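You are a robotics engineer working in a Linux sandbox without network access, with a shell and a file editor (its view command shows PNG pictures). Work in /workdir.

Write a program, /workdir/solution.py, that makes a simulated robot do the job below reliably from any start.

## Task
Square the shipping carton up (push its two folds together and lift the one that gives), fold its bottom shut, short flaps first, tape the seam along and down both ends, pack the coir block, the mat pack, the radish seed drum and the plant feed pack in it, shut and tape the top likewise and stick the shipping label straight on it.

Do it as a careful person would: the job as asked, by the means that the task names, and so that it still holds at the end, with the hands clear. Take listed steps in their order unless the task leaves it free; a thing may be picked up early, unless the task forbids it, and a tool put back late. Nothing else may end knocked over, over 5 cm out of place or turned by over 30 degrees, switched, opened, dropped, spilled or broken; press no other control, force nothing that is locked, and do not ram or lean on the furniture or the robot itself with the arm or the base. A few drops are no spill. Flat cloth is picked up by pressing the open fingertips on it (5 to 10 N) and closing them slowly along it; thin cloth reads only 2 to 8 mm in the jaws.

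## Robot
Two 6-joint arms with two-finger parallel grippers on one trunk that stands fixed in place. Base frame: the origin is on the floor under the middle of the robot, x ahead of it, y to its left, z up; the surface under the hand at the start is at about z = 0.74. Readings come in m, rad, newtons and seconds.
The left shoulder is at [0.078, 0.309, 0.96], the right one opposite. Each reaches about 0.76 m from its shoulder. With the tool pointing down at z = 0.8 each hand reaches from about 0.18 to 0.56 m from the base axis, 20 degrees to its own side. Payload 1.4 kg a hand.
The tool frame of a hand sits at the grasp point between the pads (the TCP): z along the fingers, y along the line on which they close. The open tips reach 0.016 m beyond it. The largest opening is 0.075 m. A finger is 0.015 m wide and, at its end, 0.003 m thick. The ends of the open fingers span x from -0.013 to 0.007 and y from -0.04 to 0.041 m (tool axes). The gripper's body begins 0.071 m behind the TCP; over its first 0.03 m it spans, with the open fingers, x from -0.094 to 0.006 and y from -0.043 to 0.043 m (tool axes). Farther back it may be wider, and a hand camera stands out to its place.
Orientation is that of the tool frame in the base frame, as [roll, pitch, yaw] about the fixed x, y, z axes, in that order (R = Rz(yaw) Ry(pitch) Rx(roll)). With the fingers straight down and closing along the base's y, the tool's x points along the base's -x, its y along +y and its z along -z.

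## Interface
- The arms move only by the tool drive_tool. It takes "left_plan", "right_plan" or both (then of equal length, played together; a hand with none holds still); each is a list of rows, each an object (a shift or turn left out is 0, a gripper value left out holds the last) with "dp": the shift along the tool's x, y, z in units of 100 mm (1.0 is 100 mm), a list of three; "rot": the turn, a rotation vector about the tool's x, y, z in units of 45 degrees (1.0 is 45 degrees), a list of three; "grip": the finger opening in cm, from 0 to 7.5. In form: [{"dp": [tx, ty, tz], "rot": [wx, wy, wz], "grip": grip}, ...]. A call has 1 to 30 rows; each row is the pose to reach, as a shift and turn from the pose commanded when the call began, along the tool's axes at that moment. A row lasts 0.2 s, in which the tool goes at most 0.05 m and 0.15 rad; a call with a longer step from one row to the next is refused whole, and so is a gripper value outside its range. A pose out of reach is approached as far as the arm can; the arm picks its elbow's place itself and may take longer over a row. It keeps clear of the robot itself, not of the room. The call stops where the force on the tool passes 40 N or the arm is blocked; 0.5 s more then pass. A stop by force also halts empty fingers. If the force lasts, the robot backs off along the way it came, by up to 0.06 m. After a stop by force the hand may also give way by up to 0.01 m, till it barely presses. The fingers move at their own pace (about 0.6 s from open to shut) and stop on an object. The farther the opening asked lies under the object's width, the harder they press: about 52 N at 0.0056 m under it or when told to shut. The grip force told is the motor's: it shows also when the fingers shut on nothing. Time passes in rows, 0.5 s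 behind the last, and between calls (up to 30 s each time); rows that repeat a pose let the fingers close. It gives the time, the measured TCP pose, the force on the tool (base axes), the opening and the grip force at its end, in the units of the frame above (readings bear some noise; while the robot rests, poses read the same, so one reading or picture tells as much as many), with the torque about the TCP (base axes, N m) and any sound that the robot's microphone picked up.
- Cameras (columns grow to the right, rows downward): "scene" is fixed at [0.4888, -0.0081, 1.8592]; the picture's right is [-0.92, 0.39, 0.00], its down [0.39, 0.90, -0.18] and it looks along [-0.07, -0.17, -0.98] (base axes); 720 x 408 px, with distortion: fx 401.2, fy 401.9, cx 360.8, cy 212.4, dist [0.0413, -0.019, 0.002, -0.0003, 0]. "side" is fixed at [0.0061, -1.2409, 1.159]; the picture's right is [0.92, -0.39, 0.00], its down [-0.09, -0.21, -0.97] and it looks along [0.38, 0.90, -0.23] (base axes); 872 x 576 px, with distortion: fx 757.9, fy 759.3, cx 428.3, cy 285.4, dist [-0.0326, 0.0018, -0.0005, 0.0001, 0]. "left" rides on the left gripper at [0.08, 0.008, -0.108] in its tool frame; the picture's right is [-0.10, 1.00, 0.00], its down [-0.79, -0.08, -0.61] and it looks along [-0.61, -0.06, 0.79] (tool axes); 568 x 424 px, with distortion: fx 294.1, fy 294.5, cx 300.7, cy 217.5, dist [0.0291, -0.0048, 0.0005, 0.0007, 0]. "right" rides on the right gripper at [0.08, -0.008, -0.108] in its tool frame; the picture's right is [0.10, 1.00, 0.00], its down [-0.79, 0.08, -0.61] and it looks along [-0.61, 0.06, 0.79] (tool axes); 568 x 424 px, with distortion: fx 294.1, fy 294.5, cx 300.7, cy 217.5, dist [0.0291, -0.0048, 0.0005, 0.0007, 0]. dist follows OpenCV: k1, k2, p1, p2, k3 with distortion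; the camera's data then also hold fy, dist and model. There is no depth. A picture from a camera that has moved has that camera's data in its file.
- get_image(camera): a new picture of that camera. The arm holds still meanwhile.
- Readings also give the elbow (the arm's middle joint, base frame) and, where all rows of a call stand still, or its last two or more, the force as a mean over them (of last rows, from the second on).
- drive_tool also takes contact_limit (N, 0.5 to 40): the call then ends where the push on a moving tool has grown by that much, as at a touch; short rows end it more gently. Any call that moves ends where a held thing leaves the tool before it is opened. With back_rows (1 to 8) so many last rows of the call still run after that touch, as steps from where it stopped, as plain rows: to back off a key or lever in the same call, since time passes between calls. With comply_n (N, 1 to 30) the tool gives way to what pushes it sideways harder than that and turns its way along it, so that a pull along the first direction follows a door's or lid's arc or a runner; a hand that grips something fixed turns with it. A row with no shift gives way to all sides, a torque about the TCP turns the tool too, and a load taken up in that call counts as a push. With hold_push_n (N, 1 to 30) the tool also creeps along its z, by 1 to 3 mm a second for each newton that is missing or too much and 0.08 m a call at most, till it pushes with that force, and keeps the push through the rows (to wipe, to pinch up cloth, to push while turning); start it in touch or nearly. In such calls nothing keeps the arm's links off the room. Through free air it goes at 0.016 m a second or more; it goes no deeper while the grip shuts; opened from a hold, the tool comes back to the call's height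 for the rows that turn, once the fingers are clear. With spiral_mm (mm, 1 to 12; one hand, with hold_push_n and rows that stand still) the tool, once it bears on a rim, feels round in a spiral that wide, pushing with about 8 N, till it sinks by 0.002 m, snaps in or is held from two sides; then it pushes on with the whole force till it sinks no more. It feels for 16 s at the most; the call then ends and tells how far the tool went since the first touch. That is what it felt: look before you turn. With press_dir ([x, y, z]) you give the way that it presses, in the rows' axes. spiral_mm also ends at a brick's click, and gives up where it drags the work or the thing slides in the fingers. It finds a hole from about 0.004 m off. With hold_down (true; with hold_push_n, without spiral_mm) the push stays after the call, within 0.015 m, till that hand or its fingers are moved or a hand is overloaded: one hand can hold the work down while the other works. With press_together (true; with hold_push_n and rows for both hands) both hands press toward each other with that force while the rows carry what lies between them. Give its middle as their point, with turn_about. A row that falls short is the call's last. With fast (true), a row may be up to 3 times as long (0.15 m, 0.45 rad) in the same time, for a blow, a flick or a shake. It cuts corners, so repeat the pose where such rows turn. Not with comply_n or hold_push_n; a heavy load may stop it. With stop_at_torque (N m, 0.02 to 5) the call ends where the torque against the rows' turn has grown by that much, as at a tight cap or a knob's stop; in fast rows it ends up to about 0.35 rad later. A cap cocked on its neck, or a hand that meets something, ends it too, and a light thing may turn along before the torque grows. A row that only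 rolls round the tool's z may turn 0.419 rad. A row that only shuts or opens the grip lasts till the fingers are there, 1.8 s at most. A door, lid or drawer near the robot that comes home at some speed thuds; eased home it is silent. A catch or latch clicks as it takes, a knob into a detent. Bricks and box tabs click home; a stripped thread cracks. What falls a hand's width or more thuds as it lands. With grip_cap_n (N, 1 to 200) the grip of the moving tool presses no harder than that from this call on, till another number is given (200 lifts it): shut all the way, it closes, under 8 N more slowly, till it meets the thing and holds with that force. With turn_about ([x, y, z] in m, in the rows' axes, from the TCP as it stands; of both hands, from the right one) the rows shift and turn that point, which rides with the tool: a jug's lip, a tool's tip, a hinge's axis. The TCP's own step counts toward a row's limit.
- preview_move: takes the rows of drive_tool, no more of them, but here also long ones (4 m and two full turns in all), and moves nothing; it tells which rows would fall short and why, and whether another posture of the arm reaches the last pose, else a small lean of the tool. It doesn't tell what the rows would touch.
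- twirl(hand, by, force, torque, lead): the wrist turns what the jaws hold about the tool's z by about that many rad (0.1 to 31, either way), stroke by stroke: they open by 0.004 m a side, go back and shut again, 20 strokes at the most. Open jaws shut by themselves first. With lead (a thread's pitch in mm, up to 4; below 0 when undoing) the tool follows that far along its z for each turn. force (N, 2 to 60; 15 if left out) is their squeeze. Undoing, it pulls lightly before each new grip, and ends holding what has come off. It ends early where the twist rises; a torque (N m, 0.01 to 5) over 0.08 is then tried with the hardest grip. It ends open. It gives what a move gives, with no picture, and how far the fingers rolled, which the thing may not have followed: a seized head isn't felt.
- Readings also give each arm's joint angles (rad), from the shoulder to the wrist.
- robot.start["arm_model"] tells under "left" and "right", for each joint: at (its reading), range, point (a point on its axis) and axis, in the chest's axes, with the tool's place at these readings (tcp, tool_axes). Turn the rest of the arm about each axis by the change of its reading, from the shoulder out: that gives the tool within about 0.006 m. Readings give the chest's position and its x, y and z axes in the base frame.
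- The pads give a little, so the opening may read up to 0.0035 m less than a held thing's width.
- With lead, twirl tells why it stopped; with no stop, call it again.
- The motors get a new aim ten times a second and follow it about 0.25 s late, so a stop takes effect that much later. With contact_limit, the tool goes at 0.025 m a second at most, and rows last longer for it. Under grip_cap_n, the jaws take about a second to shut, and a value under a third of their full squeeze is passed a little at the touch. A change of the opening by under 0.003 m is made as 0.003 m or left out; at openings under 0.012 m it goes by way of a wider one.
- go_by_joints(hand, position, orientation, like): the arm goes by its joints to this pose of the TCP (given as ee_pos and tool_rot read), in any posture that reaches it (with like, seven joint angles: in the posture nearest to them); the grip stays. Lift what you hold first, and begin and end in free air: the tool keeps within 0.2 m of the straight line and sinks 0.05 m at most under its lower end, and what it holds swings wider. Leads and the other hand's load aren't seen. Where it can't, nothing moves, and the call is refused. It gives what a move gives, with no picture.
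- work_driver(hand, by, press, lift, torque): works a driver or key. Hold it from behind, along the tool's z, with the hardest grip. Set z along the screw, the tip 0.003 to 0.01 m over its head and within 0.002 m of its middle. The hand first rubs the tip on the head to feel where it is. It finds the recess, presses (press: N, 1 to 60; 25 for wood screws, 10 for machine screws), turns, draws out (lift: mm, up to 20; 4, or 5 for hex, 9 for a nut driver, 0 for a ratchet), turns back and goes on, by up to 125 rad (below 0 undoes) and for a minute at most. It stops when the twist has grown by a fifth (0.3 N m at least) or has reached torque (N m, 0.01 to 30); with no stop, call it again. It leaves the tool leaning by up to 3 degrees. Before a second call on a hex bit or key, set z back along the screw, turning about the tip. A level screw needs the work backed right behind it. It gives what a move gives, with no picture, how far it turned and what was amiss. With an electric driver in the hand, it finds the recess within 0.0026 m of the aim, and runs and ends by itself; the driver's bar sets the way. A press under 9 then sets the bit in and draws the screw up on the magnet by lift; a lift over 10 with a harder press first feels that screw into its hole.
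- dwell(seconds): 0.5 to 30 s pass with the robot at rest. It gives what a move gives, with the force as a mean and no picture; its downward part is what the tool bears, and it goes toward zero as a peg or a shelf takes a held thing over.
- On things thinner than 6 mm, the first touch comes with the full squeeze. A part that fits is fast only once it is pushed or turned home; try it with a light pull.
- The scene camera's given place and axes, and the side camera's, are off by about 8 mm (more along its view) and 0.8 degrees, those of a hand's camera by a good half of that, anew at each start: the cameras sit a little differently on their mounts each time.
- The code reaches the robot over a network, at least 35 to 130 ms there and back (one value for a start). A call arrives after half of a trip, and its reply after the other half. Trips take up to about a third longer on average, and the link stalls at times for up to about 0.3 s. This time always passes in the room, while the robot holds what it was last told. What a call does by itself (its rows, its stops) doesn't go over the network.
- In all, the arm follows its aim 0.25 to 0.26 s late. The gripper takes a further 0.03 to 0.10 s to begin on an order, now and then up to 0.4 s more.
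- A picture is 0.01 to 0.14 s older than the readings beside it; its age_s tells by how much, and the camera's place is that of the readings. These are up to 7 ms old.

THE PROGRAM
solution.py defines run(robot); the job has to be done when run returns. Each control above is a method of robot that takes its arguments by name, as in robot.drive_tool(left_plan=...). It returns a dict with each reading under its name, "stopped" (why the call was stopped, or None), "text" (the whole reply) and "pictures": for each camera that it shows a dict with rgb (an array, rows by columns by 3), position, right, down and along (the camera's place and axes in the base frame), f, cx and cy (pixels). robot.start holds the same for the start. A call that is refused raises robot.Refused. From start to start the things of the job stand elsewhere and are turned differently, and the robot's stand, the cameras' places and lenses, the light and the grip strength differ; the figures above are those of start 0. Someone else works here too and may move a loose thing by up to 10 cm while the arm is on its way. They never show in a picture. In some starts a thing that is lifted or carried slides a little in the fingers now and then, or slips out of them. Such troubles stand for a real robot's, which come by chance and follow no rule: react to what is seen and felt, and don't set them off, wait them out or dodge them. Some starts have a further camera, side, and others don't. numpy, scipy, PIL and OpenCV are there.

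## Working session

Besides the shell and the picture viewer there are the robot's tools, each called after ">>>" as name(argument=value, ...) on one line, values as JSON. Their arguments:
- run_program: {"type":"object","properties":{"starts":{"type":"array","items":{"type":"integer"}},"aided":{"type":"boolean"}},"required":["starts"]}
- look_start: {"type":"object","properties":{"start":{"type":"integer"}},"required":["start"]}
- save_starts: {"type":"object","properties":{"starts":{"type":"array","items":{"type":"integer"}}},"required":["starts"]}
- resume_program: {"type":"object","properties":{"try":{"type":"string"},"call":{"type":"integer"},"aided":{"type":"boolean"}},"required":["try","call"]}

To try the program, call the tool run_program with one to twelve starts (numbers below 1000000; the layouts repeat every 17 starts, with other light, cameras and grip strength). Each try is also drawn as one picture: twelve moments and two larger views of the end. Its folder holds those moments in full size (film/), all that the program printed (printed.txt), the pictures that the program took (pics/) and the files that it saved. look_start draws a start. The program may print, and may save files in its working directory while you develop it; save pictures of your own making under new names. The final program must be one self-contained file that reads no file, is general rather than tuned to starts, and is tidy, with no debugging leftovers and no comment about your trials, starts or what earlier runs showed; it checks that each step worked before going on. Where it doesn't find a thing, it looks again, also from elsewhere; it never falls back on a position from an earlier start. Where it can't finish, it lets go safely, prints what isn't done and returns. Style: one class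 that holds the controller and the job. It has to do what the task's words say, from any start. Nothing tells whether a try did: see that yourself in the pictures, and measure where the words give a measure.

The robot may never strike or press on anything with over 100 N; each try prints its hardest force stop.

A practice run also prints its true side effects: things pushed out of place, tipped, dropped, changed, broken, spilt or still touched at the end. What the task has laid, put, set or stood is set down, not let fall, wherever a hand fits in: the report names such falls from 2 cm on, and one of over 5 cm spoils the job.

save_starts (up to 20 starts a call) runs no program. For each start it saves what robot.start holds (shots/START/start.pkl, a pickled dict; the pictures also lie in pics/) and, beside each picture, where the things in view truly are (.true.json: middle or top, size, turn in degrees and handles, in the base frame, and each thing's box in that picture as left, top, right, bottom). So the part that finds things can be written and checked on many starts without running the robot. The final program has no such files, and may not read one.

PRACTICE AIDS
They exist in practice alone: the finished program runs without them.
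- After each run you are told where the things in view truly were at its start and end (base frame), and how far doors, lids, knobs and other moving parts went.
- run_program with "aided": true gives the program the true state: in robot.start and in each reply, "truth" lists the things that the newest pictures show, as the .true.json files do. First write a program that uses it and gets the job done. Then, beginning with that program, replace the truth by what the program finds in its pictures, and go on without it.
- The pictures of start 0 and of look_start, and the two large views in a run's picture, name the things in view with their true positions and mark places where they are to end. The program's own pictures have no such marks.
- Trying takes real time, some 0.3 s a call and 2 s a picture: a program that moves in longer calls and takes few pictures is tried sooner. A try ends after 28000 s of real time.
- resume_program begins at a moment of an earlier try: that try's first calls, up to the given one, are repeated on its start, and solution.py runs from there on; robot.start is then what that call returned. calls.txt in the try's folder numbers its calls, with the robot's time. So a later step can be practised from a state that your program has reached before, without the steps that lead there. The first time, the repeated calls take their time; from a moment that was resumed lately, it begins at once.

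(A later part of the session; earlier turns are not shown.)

```bash
cd /workdir; R=$(./last); cat $R/log.txt; ls $R/pics/*png | xargs -n1 basename | tr '\n' ' '
```

```text
  22 34.9 l [0.41, 0.121, 0.76] e [-6, -3, 1] [0, 1, 0] F [-9, 2, 4] gap 0.0
      box bbf=0 fbf=0 lbf=0 rbf=0 btf=0 ltf=0 rtf=0 bw=87 lw=92 rw=92 [0.407, 0.009, 0.747] y-95 t1
  23 37.3 r [0.384, -0.062, 0.877] e [-11, -14, -15] [-4, 3, 0] F [-5, -9, 1] gap 0.0
      box bbf=0 fbf=0 lbf=0 rbf=0 btf=0 ltf=0 rtf=0 bw=58 lw=121 rw=121 [0.395, -0.009, 0.752] y-99 t3
  24 40.3 l [0.419, 0.193, 0.818] e [-1, -2, -1] [-1, 0, 0] F [0, -1, -4] gap 0.0
      box bbf=0 lbf=0 rbf=0 ltf=0 rtf=0 bw=88 lw=91 rw=91 [0.406, 0.058, 0.746] y-100 t0
  25 42.3 l [0.377, 0.29, 0.913] e [0, 0, -1] [0, 0, 0] F [2, 0, -4] gap 0.0
      box bbf=0 lbf=0 rbf=0 btf=0 rtf=0 bw=89 lw=90 rw=90 [0.407, 0.061, 0.746] y-100 t0
  26 45.6 r [0.385, 0.026, 0.856] e [-11, -18, -16] [-4, 3, 0] F [-5, -12, 2] gap 0.0
      box bbf=0 lbf=1 rbf=0 btf=0 rtf=0 bw=80 lw=99 rw=99 [0.416, 0.124, 0.746] y-105 t0
  27 47.5 r [0.398, 0.029, 0.838] e [-3, -40, -7] [-8, 1, -1] F [-5, -15, 8] gap 0.0
      box bbf=0 fbf=0 lbf=5 rbf=0 rtf=0 bw=70 lw=109 rw=109 [0.424, 0.115, 0.747] y-100 t1
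  28 49.4 r [0.408, 0.03, 0.817] e [5, -56, 4] [-12, -1, -3] F [-7, -16, 13] gap 0.0
      box bbf=0 fbf=0 lbf=3 rbf=0 ftf=0 rtf=0 bw=45 lw=135 rw=135 [0.429, 0.097, 0.755] y-97 t5
  30 51.9 r [0.398, 0.036, 0.832] e [-2, -33, -13] [-7, 2, -1] F [6, 5, 0] gap 0.0
      box bbf=0 fbf=0 lbf=2 rbf=0 rtf=0 bw=54 lw=125 rw=125 [0.426, 0.109, 0.755] y-98 t5
  31 53.9 r [0.39, 0.03, 0.863] e [-6, -13, -9] [-3, 2, 0] F [5, 7, -1] gap 0.0
      box bbf=0 fbf=0 lbf=2 rbf=0 rtf=0 bw=76 lw=103 rw=103 [0.424, 0.124, 0.75] y-98 t2
  32 55.9 r [0.385, 0.009, 0.887] e [-5, -3, -4] [-1, 1, 0] F [5, 7, 1] gap 0.0
      box bbf=0 lbf=1 rbf=0 btf=0 rtf=0 bw=91 lw=88 rw=88 [0.426, 0.13, 0.746] y-98 t0
  33 57.9 r [0.383, -0.022, 0.9] e [-1, 1, -1] [0, 0, 0] F [4, 7, 1] gap 0.0
      box bbf=0 lbf=1 rbf=0 btf=0 rtf=0 bw=98 lw=81 rw=81 [0.426, 0.13, 0.746] y-98 t0
  34 59.9 r [0.375, -0.062, 0.921] e [-2, 0, 0] [0, 0, 0] F [5, 6, 1] gap 0.0
      box bbf=0 lbf=1 rbf=0 ltf=0 rtf=0 bw=98 lw=81 rw=81 [0.426, 0.13, 0.746] y-98 t0
  35 61.9 r [0.368, -0.101, 0.922] e [-2, 1, 1] [0, 0, 0] F [5, 6, 2] gap 0.0
real 45.3748
028_scene.png 038_side.png 049_side.png 
```

```bash
cd /workdir
cat > e6.py <<'EOF'
def job(c):
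    tip=lambda p,R:p-R@[0,0,0.016]
    def fr():
        b=c.T['shipping carton']; O=A(*b['centre'][:2],0.744); B=Rz((b['yaw']+90)*D); u=B@-Y; v=B@X
        return B,u,v,lambda a,b,z:O+a*u+b*v+z*Z
    c.pic('scene','side'); B,u,v,P=fr()
    R=B@Rx(9*D)@Ry(-50*D)@DOWN
    c.go(right=(P(0.17,-0.16,0.12),R,0.04)); c.go(right=[(P(0.118,-0.16,0.09),R),(P(0.118,-0.11,0.06),R)],v=0.08)
    c.grip('right',0,grip_cap_n=20); c.pic('right')
    B,u,v,P=fr()
    def arc(a):
        t=a*D; R=B@Ry(-(20+a*0.5)*D)@DOWN
        return (tip(P(-0.06,-0.05-0.06*np.cos(t),0.155-0.06*np.sin(t)),R),R,0)
    c.go(left=arc(-30)); c.pic('left')
    for top in (45,90,125):
        c.go(left=[arc(a) for a in np.linspace(0,top,5)],v=0.06)
        c.go(left=[arc(a) for a in np.linspace(top,-10,5)],v=0.06)
    c.pic('left')
EOF
./rs 010 35; ./mk 5 st.py e6.py
```

```text
/workdir/runs/010_start5 35
dry ok 10 24.8
```

```bash
cd /workdir; sed -i 's/R=B@Ry(-(20+a\*0.5)\*D)@DOWN/R=B@Ry(-(28+a*0.3)*D)@DOWN@Rz(80*D)/; s/P(-0.06,-0.05/P(-0.05,-0.05/' e6.py; ./mk 5 st.py e6.py; python3 -c "
from base import *
print((DOWN@Rz(80*D))[:,0])"
```

```text
dry ok 10 24.4
[-0.17364818  0.98480775  0.        ]
```

>>> resume_program(try="runs/010_start5", call=35, aided=true)

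```text
start 5: the program ran to its end; ended at 65 s after 6 calls; force stops 0; side effects: none; picture: runs/011_start5/film.png
truly, at the start (base frame, m): shipping carton middle [0.406, 0.003, 0.746], turned -92.0 degrees; coir block middle [0.597, 0.152, 0.76], turned 82.0 degrees; shipping carton inside top [0.361, 0.005, 0.822], turned -92.0 degrees; mat pack middle [0.628, 0.032, 0.758], turned -19.0 degrees; radish seed drum middle [0.606, -0.323, 0.766], turned 131.0 degrees; plant feed pack middle [0.614, -0.239, 0.765], turned -28.0 degrees; shipping label middle [0.417, 0.313, 0.819], turned -92.0 degrees; green tape gun middle [0.447, -0.461, 0.773], turned 2.0 degrees; shipping carton left bottom flap middle [0.322, 0.037, 0.752], turned to 0.0 degrees (shut 90.0, open 0.0); shipping carton front bottom flap middle [0.317, 0.007, 0.746], turned to 0.0 degrees (shut 90.0, open 0.0); shipping carton left wall middle [0.407, 0.033, 0.752], turned to 2.0 degrees (shut 90.0, open 0.0); label feeder middle [0.443, 0.312, 0.781], turned -92.0 degrees; shipping carton left top flap middle [0.492, 0.03, 0.752], turned to 0.0 degrees (shut 90.0, open 0.0); shipping carton back bottom flap middle [0.311, -0.143, 0.755], turned to 0.0 degrees (shut 90.0, open 0.0); shipping carton front top flap middle [0.494, 0.0, 0.746], turned to 0.0 degrees (shut 90.0, open 0.0); shipping carton back wall middle [0.4, -0.147, 0.755], turned to 178.0 degrees (shut 90.0, open 0.0)
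truly, at the end (base frame, m): shipping carton middle [0.426, 0.13, 0.746], turned -98.0 degrees; coir block middle [0.597, 0.152, 0.76], turned 82.0 degrees; shipping carton inside top [0.382, 0.136, 0.822], turned -98.0 degrees; mat pack middle [0.628, 0.032, 0.758], turned -19.0 degrees; radish seed drum middle [0.606, -0.323, 0.766], turned 131.0 degrees; plant feed pack middle [0.614, -0.239, 0.765], turned -28.0 degrees; shipping label middle [0.417, 0.313, 0.819], turned -92.0 degrees; shipping carton right bottom flap middle [0.325, 0.025, 0.821], turned to 0.0 degrees (shut 90.0, open 0.0); shipping carton left bottom flap middle [0.355, 0.235, 0.822], turned to 1.4 degrees (shut 90.0, open 0.0); shipping carton left wall middle [0.439, 0.224, 0.822], turned to 81.2 degrees (shut 90.0, open 0.0); label feeder middle [0.443, 0.312, 0.781], turned -92.0 degrees; shipping carton back bottom flap middle [0.335, 0.12, 0.898], turned to -0.4 degrees (shut 90.0, open 0.0); shipping carton right wall middle [0.409, 0.013, 0.822], turned to 81.2 degrees (shut 90.0, open 0.0); shipping carton back wall middle [0.422, 0.107, 0.898], turned to 98.8 degrees (shut 90.0, open 0.0); shipping carton left top flap middle [0.523, 0.212, 0.822], turned to 0.7 degrees (shut 90.0, open 0.0); shipping carton front bottom flap middle [0.338, 0.142, 0.746], turned to 0.4 degrees (shut 90.0, open 0.0)
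truly, parts that move: shipping carton left bottom flap turns from 90 (shut) to 0 (open) degrees: 0 at the start, 0 to 5.6 on the way, 1.4 at the end; shipping carton front bottom flap turns from 90 (shut) to 0 (open) degrees: 0 at the start, 0 to 0.4 on the way, 0.4 at the end; shipping carton left wall turns from 90 (shut) to 0 (open) degrees: 2 at the start, 2 to 135 on the way, 81.2 at the end; shipping carton left top flap turns from 90 (shut) to 0 (open) degrees: 0 at the start, 0 to 0.7 on the way, 0.7 at the end; shipping carton back bottom flap turns from 90 (shut) to 0 (open) degrees: 0 at the start, -0.8 to 0 on the way, -0.4 at the end; shipping carton front top flap turns from 90 (shut) to 0 (open) degrees: 0 at the start, 0 to 0 on the way, 0 at the end; shipping carton back wall turns from 90 (shut) to 0 (open) degrees: 178 at the start, 45 to 178 on the way, 98.8 at the end; shipping carton right wall turns from 90 (shut) to 0 (open) degrees: 91.9 at the start, 81.2 to 135 on the way, 81.2 at the end
```

```bash
cd /workdir; R=$(./last); cat $R/log.txt; ls $R/pics/*png | xargs -n1 basename | tr '\n' ' '
```

```text
  38 64.1 r [0.241, -0.017, 0.861] e [-3, -1, -3] [-1, 1, 1] F [2, -6, 0] gap 0.0399
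      box bbf=0 fbf=0 lbf=1 rbf=0 ltf=0 bw=98 lw=81 rw=81 [0.426, 0.13, 0.746] y-98 t0
  39 65.0 r [0.242, -0.018, 0.86] e [-59, -46, 56] [-1, 0, 0] F [1, -7, 0] gap 0.0399
    ! right hand out of reach, approached as far as the arm can : row 1 (row 1: the arm would meet the robot's body; short by 0.013 m and 0.017 rad)
EXC Exception('fell short') [241, 255, 182, 202]
real 5.5079
048_scene.png 049_side.png 052_side.png 053_scene.png 
```

```bash
cd /workdir; cat > viz.py <<'EOF'
from base import *
def cam(d):
    c=dict(d); c['R']=np.array([c['right'],c['down'],c['along']]).T; c['p']=np.array(c['position'])
    c['K']=np.array([[c['f'],0,c['cx']],[0,c.get('fy',c['f']),c['cy']],[0,0,1]]); c['dist']=np.array(c.get('dist',[0]*5),float); return c
def loadpic(f):
    c=cam(json.load(open(f.replace('.png','.json')))); c['rgb']=cv2.imread(f)[:,:,::-1].copy(); return c
def proj(c,P):
    L=(np.asarray(P,float).reshape(-1,3)-c['p'])@c['R']
    return cv2.projectPoints(L,np.zeros(3),np.zeros(3),c['K'],c['dist'])[0].reshape(-1,2)
def ray(c,uv):
    n=cv2.undistortPoints(np.asarray(uv,float).reshape(-1,1,2),c['K'],c['dist']).reshape(-1,2)
    return np.c_[n,np.ones(len(n))]@c['R'].T
def onz(c,uv,z):
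    r=ray(c,uv); return c['p']+r*((z-c['p'][2])/r[:,2])[:,None]
def tri(obs):
    M=np.zeros((3,3));b=np.zeros(3)
    for c,uv in obs:
        d=unit(ray(c,uv)[0]); Q=np.eye(3)-np.outer(d,d); M+=Q; b+=Q@c['p']
    return np.linalg.solve(M,b)
def planeview(c,O,ex,ey,xr,yr,res=0.0005,grid=0.02):
    xs=np.arange(xr[0],xr[1],res); ys=np.arange(yr[0],yr[1],res)
    P=O+xs[None,:,None]*ex+ys[:,None,None]*ey
    m=proj(c,P).reshape(len(ys),len(xs),2).astype(np.float32)
    im=cv2.remap(c['rgb'][:,:,::-1].copy(),m[...,0],m[...,1],cv2.INTER_CUBIC)
    im=(255*(im/255.)**0.6).astype(np.uint8); o=im.copy()
    for g in np.arange(np.ceil(xr[0]/grid),xr[1]/grid):
        x=int(round((g*grid-xr[0])/res)); cv2.line(o,(x,0),(x,len(ys)),(0,255,255),1); cv2.putText(im,'%d'%round(g*grid*100),(x,12),0,0.4,(0,255,255))
    for g in np.arange(np.ceil(yr[0]/grid),yr[1]/grid):
        y=int(round((g*grid-yr[0])/res)); cv2.line(o,(0,y),(len(xs),y),(0,255,255),1); cv2.putText(im,'%d'%round(g*grid*100),(0,y),0,0.4,(0,255,255))
    return cv2.addWeighted(im,0.75,o,0.25,0)
EOF
python3 - <<'EOF'
from viz import *
best=[]
for s in range(17):
    d=pickle.load(open(f'shots/{s}/start.pkl','rb')); c=cam(d['pictures']['side'])
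    for h in SG:
        p=np.array(d[h+'_ee_pos']); R=rpy2R(d[h+'_tool_rot']); v=R.T@unit(p-0.1*R[:,2]-c['p'])
        print(s,h,np.round(v,2),round(np.linalg.norm(p-c['p'])/c['f']*1000,2),np.round(proj(c,p)[0]),round(d[h+'_joint angles'][6],2),end=' | ')
    print()
EOF
```

```text
0 left [-0.18  0.98  0.05] 2.25 [248. 203.] -0.43 | 0 right [-0.28  0.96  0.07] 1.05 [353. 267.] -0.7 | 
1 left [-0.09  1.   -0.01] 1.35 [280. 193.] 0.05 | 1 right [-0.    1.   -0.02] 0.9 [190. 227.] 0.76 | 
2 left [-0.15  0.97  0.17] 1.64 [376. 208.] 0.53 | 2 right [-0.27  0.92  0.28] 1.27 [448. 269.] 0.31 | 
3 left [-0.3   0.95  0.13] 2.09 [258. 164.] -0.47 | 3 right [-0.46  0.88  0.14] 1.32 [405. 200.] 0.4 | 
4 left [-0.26  0.95  0.2 ] 1.92 [144.  98.] -0.43 | 4 right [-0.42  0.86  0.28] 0.97 [311. 213.] 0.17 | 
5 left [-0.44 -0.9   0.  ] 0.86 [529. 182.] 0.69 | 5 right [-0.29 -0.96  0.06] 1.66 [657. 170.] -0.61 | 
6 left [-0.09  1.    0.02] 1.89 [181. 174.] -0.54 | 6 right [-0.27  0.96  0.08] 0.99 [326. 235.] 0.33 | 
7 left [-0.07  0.99  0.13] 1.49 [476. 166.] 0.33 | 7 right [-0.07  0.98  0.16] 1.08 [460. 196.] 0.54 | 
8 left [0.17 0.96 0.22] 1.83 [404. 178.] -0.33 | 8 right [0.16 0.95 0.28] 1.43 [379. 257.] 0.93 | 
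9 left [-0.36 -0.93  0.03] 0.99 [557. 192.] 0.1 | 9 right [-0.23 -0.97  0.05] 1.81 [682. 171.] -0.2 | 
10 left [-0.2   0.98  0.01] 1.83 [346. 210.] 0.43 | 10 right [-0.35  0.94  0.01] 1.09 [465. 272.] -0.35 | 
11 left [-0.16 -0.99  0.07] 1.06 [531. 323.] -0.32 | 11 right [-0.04 -1.    0.02] 2.23 [644. 221.] -0.82 | 
12 left [-0.38  0.92  0.11] 1.73 [325. 231.] 0.6 | 12 right [-0.57  0.81  0.11] 1.04 [483. 268.] -0.6 | 
13 left [-0.09  0.99  0.1 ] 1.22 [305. 185.] 0.49 | 13 right [-0.17  0.98  0.13] 0.91 [353. 239.] 0.56 | 
14 left [-0.18  0.96  0.19] 1.86 [213.  90.] -0.59 | 14 right [-0.3   0.9   0.32] 1.01 [330. 237.] 0.54 | 
15 left [-0.64 -0.74  0.21] 1.03 [386. 245.] 0.08 | 15 right [-0.33 -0.94  0.09] 1.75 [695. 128.] -0.38 | 
16 left [-0.23 -0.96  0.19] 0.82 [465. 230.] 0.19 | 16 right [-0.08 -0.99  0.15] 1.17 [563. 187.] 0.78 | 
```

```bash
cd /workdir; python3 - <<'EOF'
from viz import *
d=pickle.load(open(f'shots/16/start.pkl','rb')); c=cam(d['pictures']['side']); h='left'
q=np.delete(d[h+'_joint angles'],2); o,p,R=links(q,h); er=Rz(-q[0])[:,0]; O=A(0.06,0.3,0.96)
a=planeview(c,O,er,-Z,(-0.1,0.46),(-0.38,0.16),0.0007,0.04)
for w in o+[p]: cv2.circle(a,(int(((w-O)@er+0.1)/0.0007),int((-(w-O)[2]+0.38)/0.0007)),4,(0,0,255),-1)
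d=pickle.load(open(f'shots/14/start.pkl','rb')); c=cam(d['pictures']['scene'])
b=planeview(c,A(0,0,0.89),X,-Y,(-0.3,0.55),(-0.54,0.54),0.0014,0.05)
n=min(len(a),len(b)); cv2.imwrite('v/a.png',np.hstack([a[:n],b[:n]])); print(d['right_ee_pos'])
EOF
```

```text
[0.3112, -0.1177, 0.9476]
```

View /workdir/v/a.png

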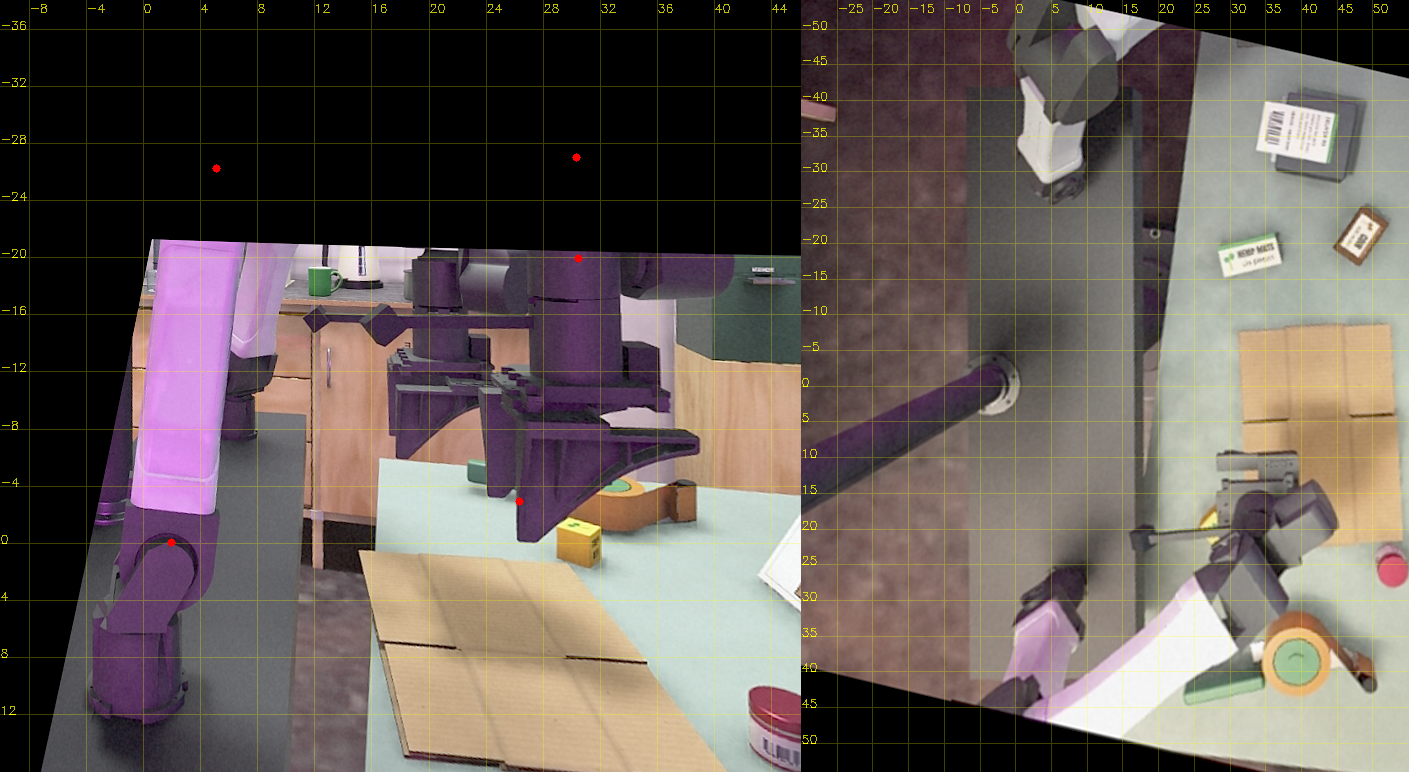

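```bash
cd /workdir; cat > col.py <<'EOF'
def seg(a,b,r,n): return [(*(np.array(a)+(np.array(b)-np.array(a))*t),r) for t in np.linspace(0,1,n)]
def parts(q,h,g):
    sg=SG[h]; o,p,R=links(q,h); R1=Rz(-sg*q[0]); R2=R1@Ry(q[1]); R3=R2@Ry(q[2]); R4=R3@Ry(q[3]); out={}
    def add(n,O,M,S):
        S=np.array(S); out[n]=np.c_[O+S[:,:3]@M.T,S[:,3]]
    add('upper',o[0],R2,seg((0,0,0.04),(0,0,0.264),0.04,8))
    add('fore',o[1],R3,seg((-0.06,0,0.03),(-0.06,0,0.2),0.033,8))
    add('j4',o[2],R4,seg((0,-0.015,0),(0,0.015,0),0.035,2))
    add('j5',o[3],R4,seg((-0.05,0,0),(-0.075,0,0),0.033,2)+[(-0.045,0,-0.04,0.025)])
    add('cyl',p,R,seg((-0.044,0,-0.175),(-0.044,0,-0.11),0.031,4))
    add('body',p,R,sum([seg((-0.082,y,-0.085),(-0.006,y,-0.085),0.014,4) for y in(-0.031,0,0.031)],[]))
    add('cam',p,R,seg((0,0,-0.128),(0.08,0,-0.128),0.006,5)+[(0.095,0.008*sg,-0.128,0.016)])
    y=g/2+0.003
    add('tip',p,R,sum([seg((0.003,s*y,0.012),(0.003,s*y,-0.06),0.004,7)+seg((-0.008,s*y,0.008),(-0.04,s*y,-0.035),0.004,5) for s in(-1,1)],[]))
    add('heel',p,R,sum([seg((-0.05,s*y,-0.045),(-0.09,s*y,-0.062),0.006,4) for s in(-1,1)],[]))
    return out
def sdbox(S,c,half,R=None):
    d=S[:,:3]-c
    if R is not None: d=d@R
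    d=np.abs(d)-half
    return np.linalg.norm(np.maximum(d,0),axis=1)+np.minimum(d.max(1),0)-S[:,3]
def ss(a,b): return (np.linalg.norm(a[:,None,:3]-b[None,:,:3],axis=2)-a[:,None,3]-b[None,:,3]).min()
PLAT=(A(0.05,0,0.85),A(0.12,0.42,0.02))
EOF
cat > e7.py <<'EOF'
def job(c):
    rng=np.random.default_rng(0); out=[]
    c.go(left=(A(0.3,0.3,0.95),Ry(-20*D)@DOWN,0.075),right=(A(0.3,-0.3,0.95),Ry(-20*D)@DOWN,0.0),joint=True)
    G={'left':0.075,'right':0.0}
    allp=lambda q,h:np.vstack(list(parts(q,h,G[h]).values()))
    def rndR(h): return Rz(rng.uniform(-110,40)*SG[h]*D)@Ry(-rng.uniform(-10,95)*D)@DOWN@Rz(rng.uniform(-2,2))
    def plan(h,p,R,d,n=20):
        L=[(p+d*k,R) for k in range(1,n+1)]
        if min(ik(*x,h)[1] for x in [(p,R)]+L[::4]+L[-1:])<0.08: return
        q0=c.a[h].qc; q1=ik(p,R,h)[0]; Q=[q0+(q1-q0)*t for t in np.linspace(0.125,1,8)]
        if min(sdbox(allp(q,h),*PLAT).min() for q in Q)<0.04: return
        return [fk(q,h) for q in Q]+L
    def rows(h,L):
        p0,R0=c.cmd[h]; return [{'dp':(R0.T@(p-p0)*10).tolist(),'rot':(rv(R0.T@R)/(np.pi/4)).tolist()} for p,R in L]
    while len(out)<N1+N2:
        if len(out)<N1:
            h=['left','right'][len(out)%2]; R=rndR(h); p=A(rng.uniform(0.2,0.45),SG[h]*rng.uniform(-0.1,0.55),rng.uniform(0.76,1.0)); d=unit([-rng.uniform(0.3,1),0,-rng.uniform(0,1)*(p[2]>0.9)])*0.006
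            if ik(p,R,h)[1]<0.08 or sdbox(allp(ik(p+20*d,R,h)[0],h),*PLAT).min()>-0.02: continue
            L={h:plan(h,p,R,d)}
        else:
            P={h:(A(rng.uniform(0.35,0.48),SG[h]*rng.uniform(0.0,0.18),rng.uniform(0.8,0.95)),rndR(h),-SG[h]*Y*0.003) for h in SG}
            if min(ik(*P[h][:2],h)[1] for h in SG)<0.08: continue
            if not 0.05<ss(*[allp(ik(*P[h][:2],h)[0],h) for h in SG])<0.08: continue
            L={h:plan(h,*P[h]) for h in SG}
        if any(x is None for x in L.values()): continue
        try: t=c.r.preview_move(**{h+'_plan':rows(h,x) for h,x in L.items()})['text']
        except (c.r.Refused,AttributeError) as e: t='REF '+str(e)
        out.append((L,t)); log(t)
    pickle.dump(out,open('prev.pkl','wb'))
N1,N2=3,3
EOF
time ./mk 5 col.py e7.py; sed -i 's/^N1,N2=3,3/N1,N2=130,220/' solution.py
```

```text
dry ok 1 2.5
real	0m0.492s
user	0m0.612s
sys	0m0.065s
```

>>> run_program(starts=[5], aided=true)

```text
start 5: the program ran to its end; ended at 38 s after 351 calls; force stops 0; side effects: none; picture: runs/012_start5/film.png
truly, at the start (base frame, m): shipping carton middle [0.406, 0.003, 0.746], turned -92.0 degrees; coir block middle [0.597, 0.152, 0.76], turned 82.0 degrees; shipping carton inside top [0.361, 0.005, 0.822], turned -92.0 degrees; mat pack middle [0.628, 0.032, 0.758], turned -19.0 degrees; radish seed drum middle [0.606, -0.323, 0.766], turned 131.0 degrees; plant feed pack middle [0.614, -0.239, 0.765], turned -28.0 degrees; shipping label middle [0.417, 0.313, 0.819], turned -92.0 degrees; green tape gun middle [0.447, -0.461, 0.773], turned 2.0 degrees; shipping carton left bottom flap middle [0.322, 0.037, 0.752], turned to 0.0 degrees (shut 90.0, open 0.0); shipping carton front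 bottom flap middle [0.317, 0.007, 0.746], turned to 0.0 degrees (shut 90.0, open 0.0); shipping carton left wall middle [0.407, 0.033, 0.752], turned to 2.0 degrees (shut 90.0, open 0.0); label feeder middle [0.443, 0.312, 0.781], turned -92.0 degrees; shipping carton left top flap middle [0.492, 0.03, 0.752], turned to 0.0 degrees (shut 90.0, open 0.0); shipping carton back bottom flap middle [0.311, -0.143, 0.755], turned to 0.0 degrees (shut 90.0, open 0.0); shipping carton front top flap middle [0.494, 0.0, 0.746], turned to 0.0 degrees (shut 90.0, open 0.0); shipping carton back wall middle [0.4, -0.147, 0.755], turned to 178.0 degrees (shut 90.0, open 0.0)
truly, at the end (base frame, m): shipping carton middle [0.406, 0.003, 0.746], turned -92.0 degrees; coir block middle [0.597, 0.152, 0.76], turned 82.0 degrees; shipping carton inside top [0.361, 0.005, 0.822], turned -92.0 degrees; mat pack middle [0.628, 0.032, 0.758], turned -19.0 degrees; radish seed drum middle [0.606, -0.323, 0.766], turned 131.0 degrees; plant feed pack middle [0.614, -0.239, 0.765], turned -28.0 degrees; shipping label middle [0.417, 0.313, 0.819], turned -92.0 degrees; label feeder middle [0.443, 0.312, 0.781], turned -92.0 degrees; shipping carton right bottom flap middle [0.314, -0.173, 0.748], turned to -0.0 degrees (shut 90.0, open 0.0); shipping carton back bottom flap middle [0.311, -0.143, 0.755], turned to 0.0 degrees (shut 90.0, open 0.0); shipping carton right wall middle [0.399, -0.177, 0.748], turned to 2.0 degrees (shut 90.0, open 0.0); shipping carton back wall middle [0.4, -0.147, 0.755], turned to 178.0 degrees (shut 90.0, open 0.0); green tape gun middle [0.447, -0.461, 0.773], turned 2.0 degrees; shipping carton right top flap middle [0.484, -0.18, 0.748], turned to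 -0.0 degrees (shut 90.0, open 0.0); shipping carton back top flap middle [0.489, -0.15, 0.755], turned to 0.0 degrees (shut 90.0, open 0.0); shipping carton left bottom flap middle [0.322, 0.037, 0.752], turned to 0.0 degrees (shut 90.0, open 0.0)
truly, parts that move: shipping carton left bottom flap turns from 90 (shut) to 0 (open) degrees: 0 at the start, 0 to 0 on the way, 0 at the end; shipping carton front bottom flap turns from 90 (shut) to 0 (open) degrees: 0 at the start, 0 to 0 on the way, 0 at the end; shipping carton left wall turns from 90 (shut) to 0 (open) degrees: 2 at the start, 2 to 2 on the way, 2 at the end; shipping carton left top flap turns from 90 (shut) to 0 (open) degrees: 0 at the start, 0 to 0 on the way, 0 at the end; shipping carton back bottom flap turns from 90 (shut) to 0 (open) degrees: 0 at the start, 0 to 0 on the way, 0 at the end; shipping carton front top flap turns from 90 (shut) to 0 (open) degrees: 0 at the start, 0 to 0 on the way, 0 at the end; shipping carton back wall turns from 90 (shut) to 0 (open) degrees: 178 at the start, 178 to 178 on the way, 178 at the end; shipping carton right bottom flap turns from 90 (shut) to 0 (open) degrees: -0 at the start, -0 to -0 on the way, -0 at the end
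```

```bash
cd /workdir; R=$(./last); sed -n '5,8p;200,203p;$p' $R/log.txt | cut -c1-420
```

```text
right hand would fall short: row 25, 26, 27, 28 (row 25: the arm would meet the robot's body; short by 0.009 m and 0.0 rad; no clear posture reaches the last pose from here; it does with the tool turned by [-0.349, 0.314, -0.227] rad about the base axes)
left hand would fall short: row 17, 18, 19, 20, 21, 22, 23, 24, 25, 26, 27, 28 (row 17: the arm would meet the robot's body; short by 0.006 m and 0.0 rad; no clear posture reaches the last pose from here)
right hand would fall short: row 26, 27, 28 (row 26: the arm would meet the robot's body; short by 0.008 m and 0.0 rad; no clear posture reaches the last pose from here; it does with the tool turned by [-0.122, 0.227, -0.017] rad about the base axes)
left hand would fall short: row 24, 25, 26, 27, 28 (row 24: the arm would meet the robot's body; short by 0.009 m and 0.0 rad; no clear posture reaches the last pose from here; it does with the tool turned by [0.0, 0.524, -0.087] rad about the base axes)
every row is in reach
every row is in reach
every row is in reach
every row is in reach
real 71.8884
```

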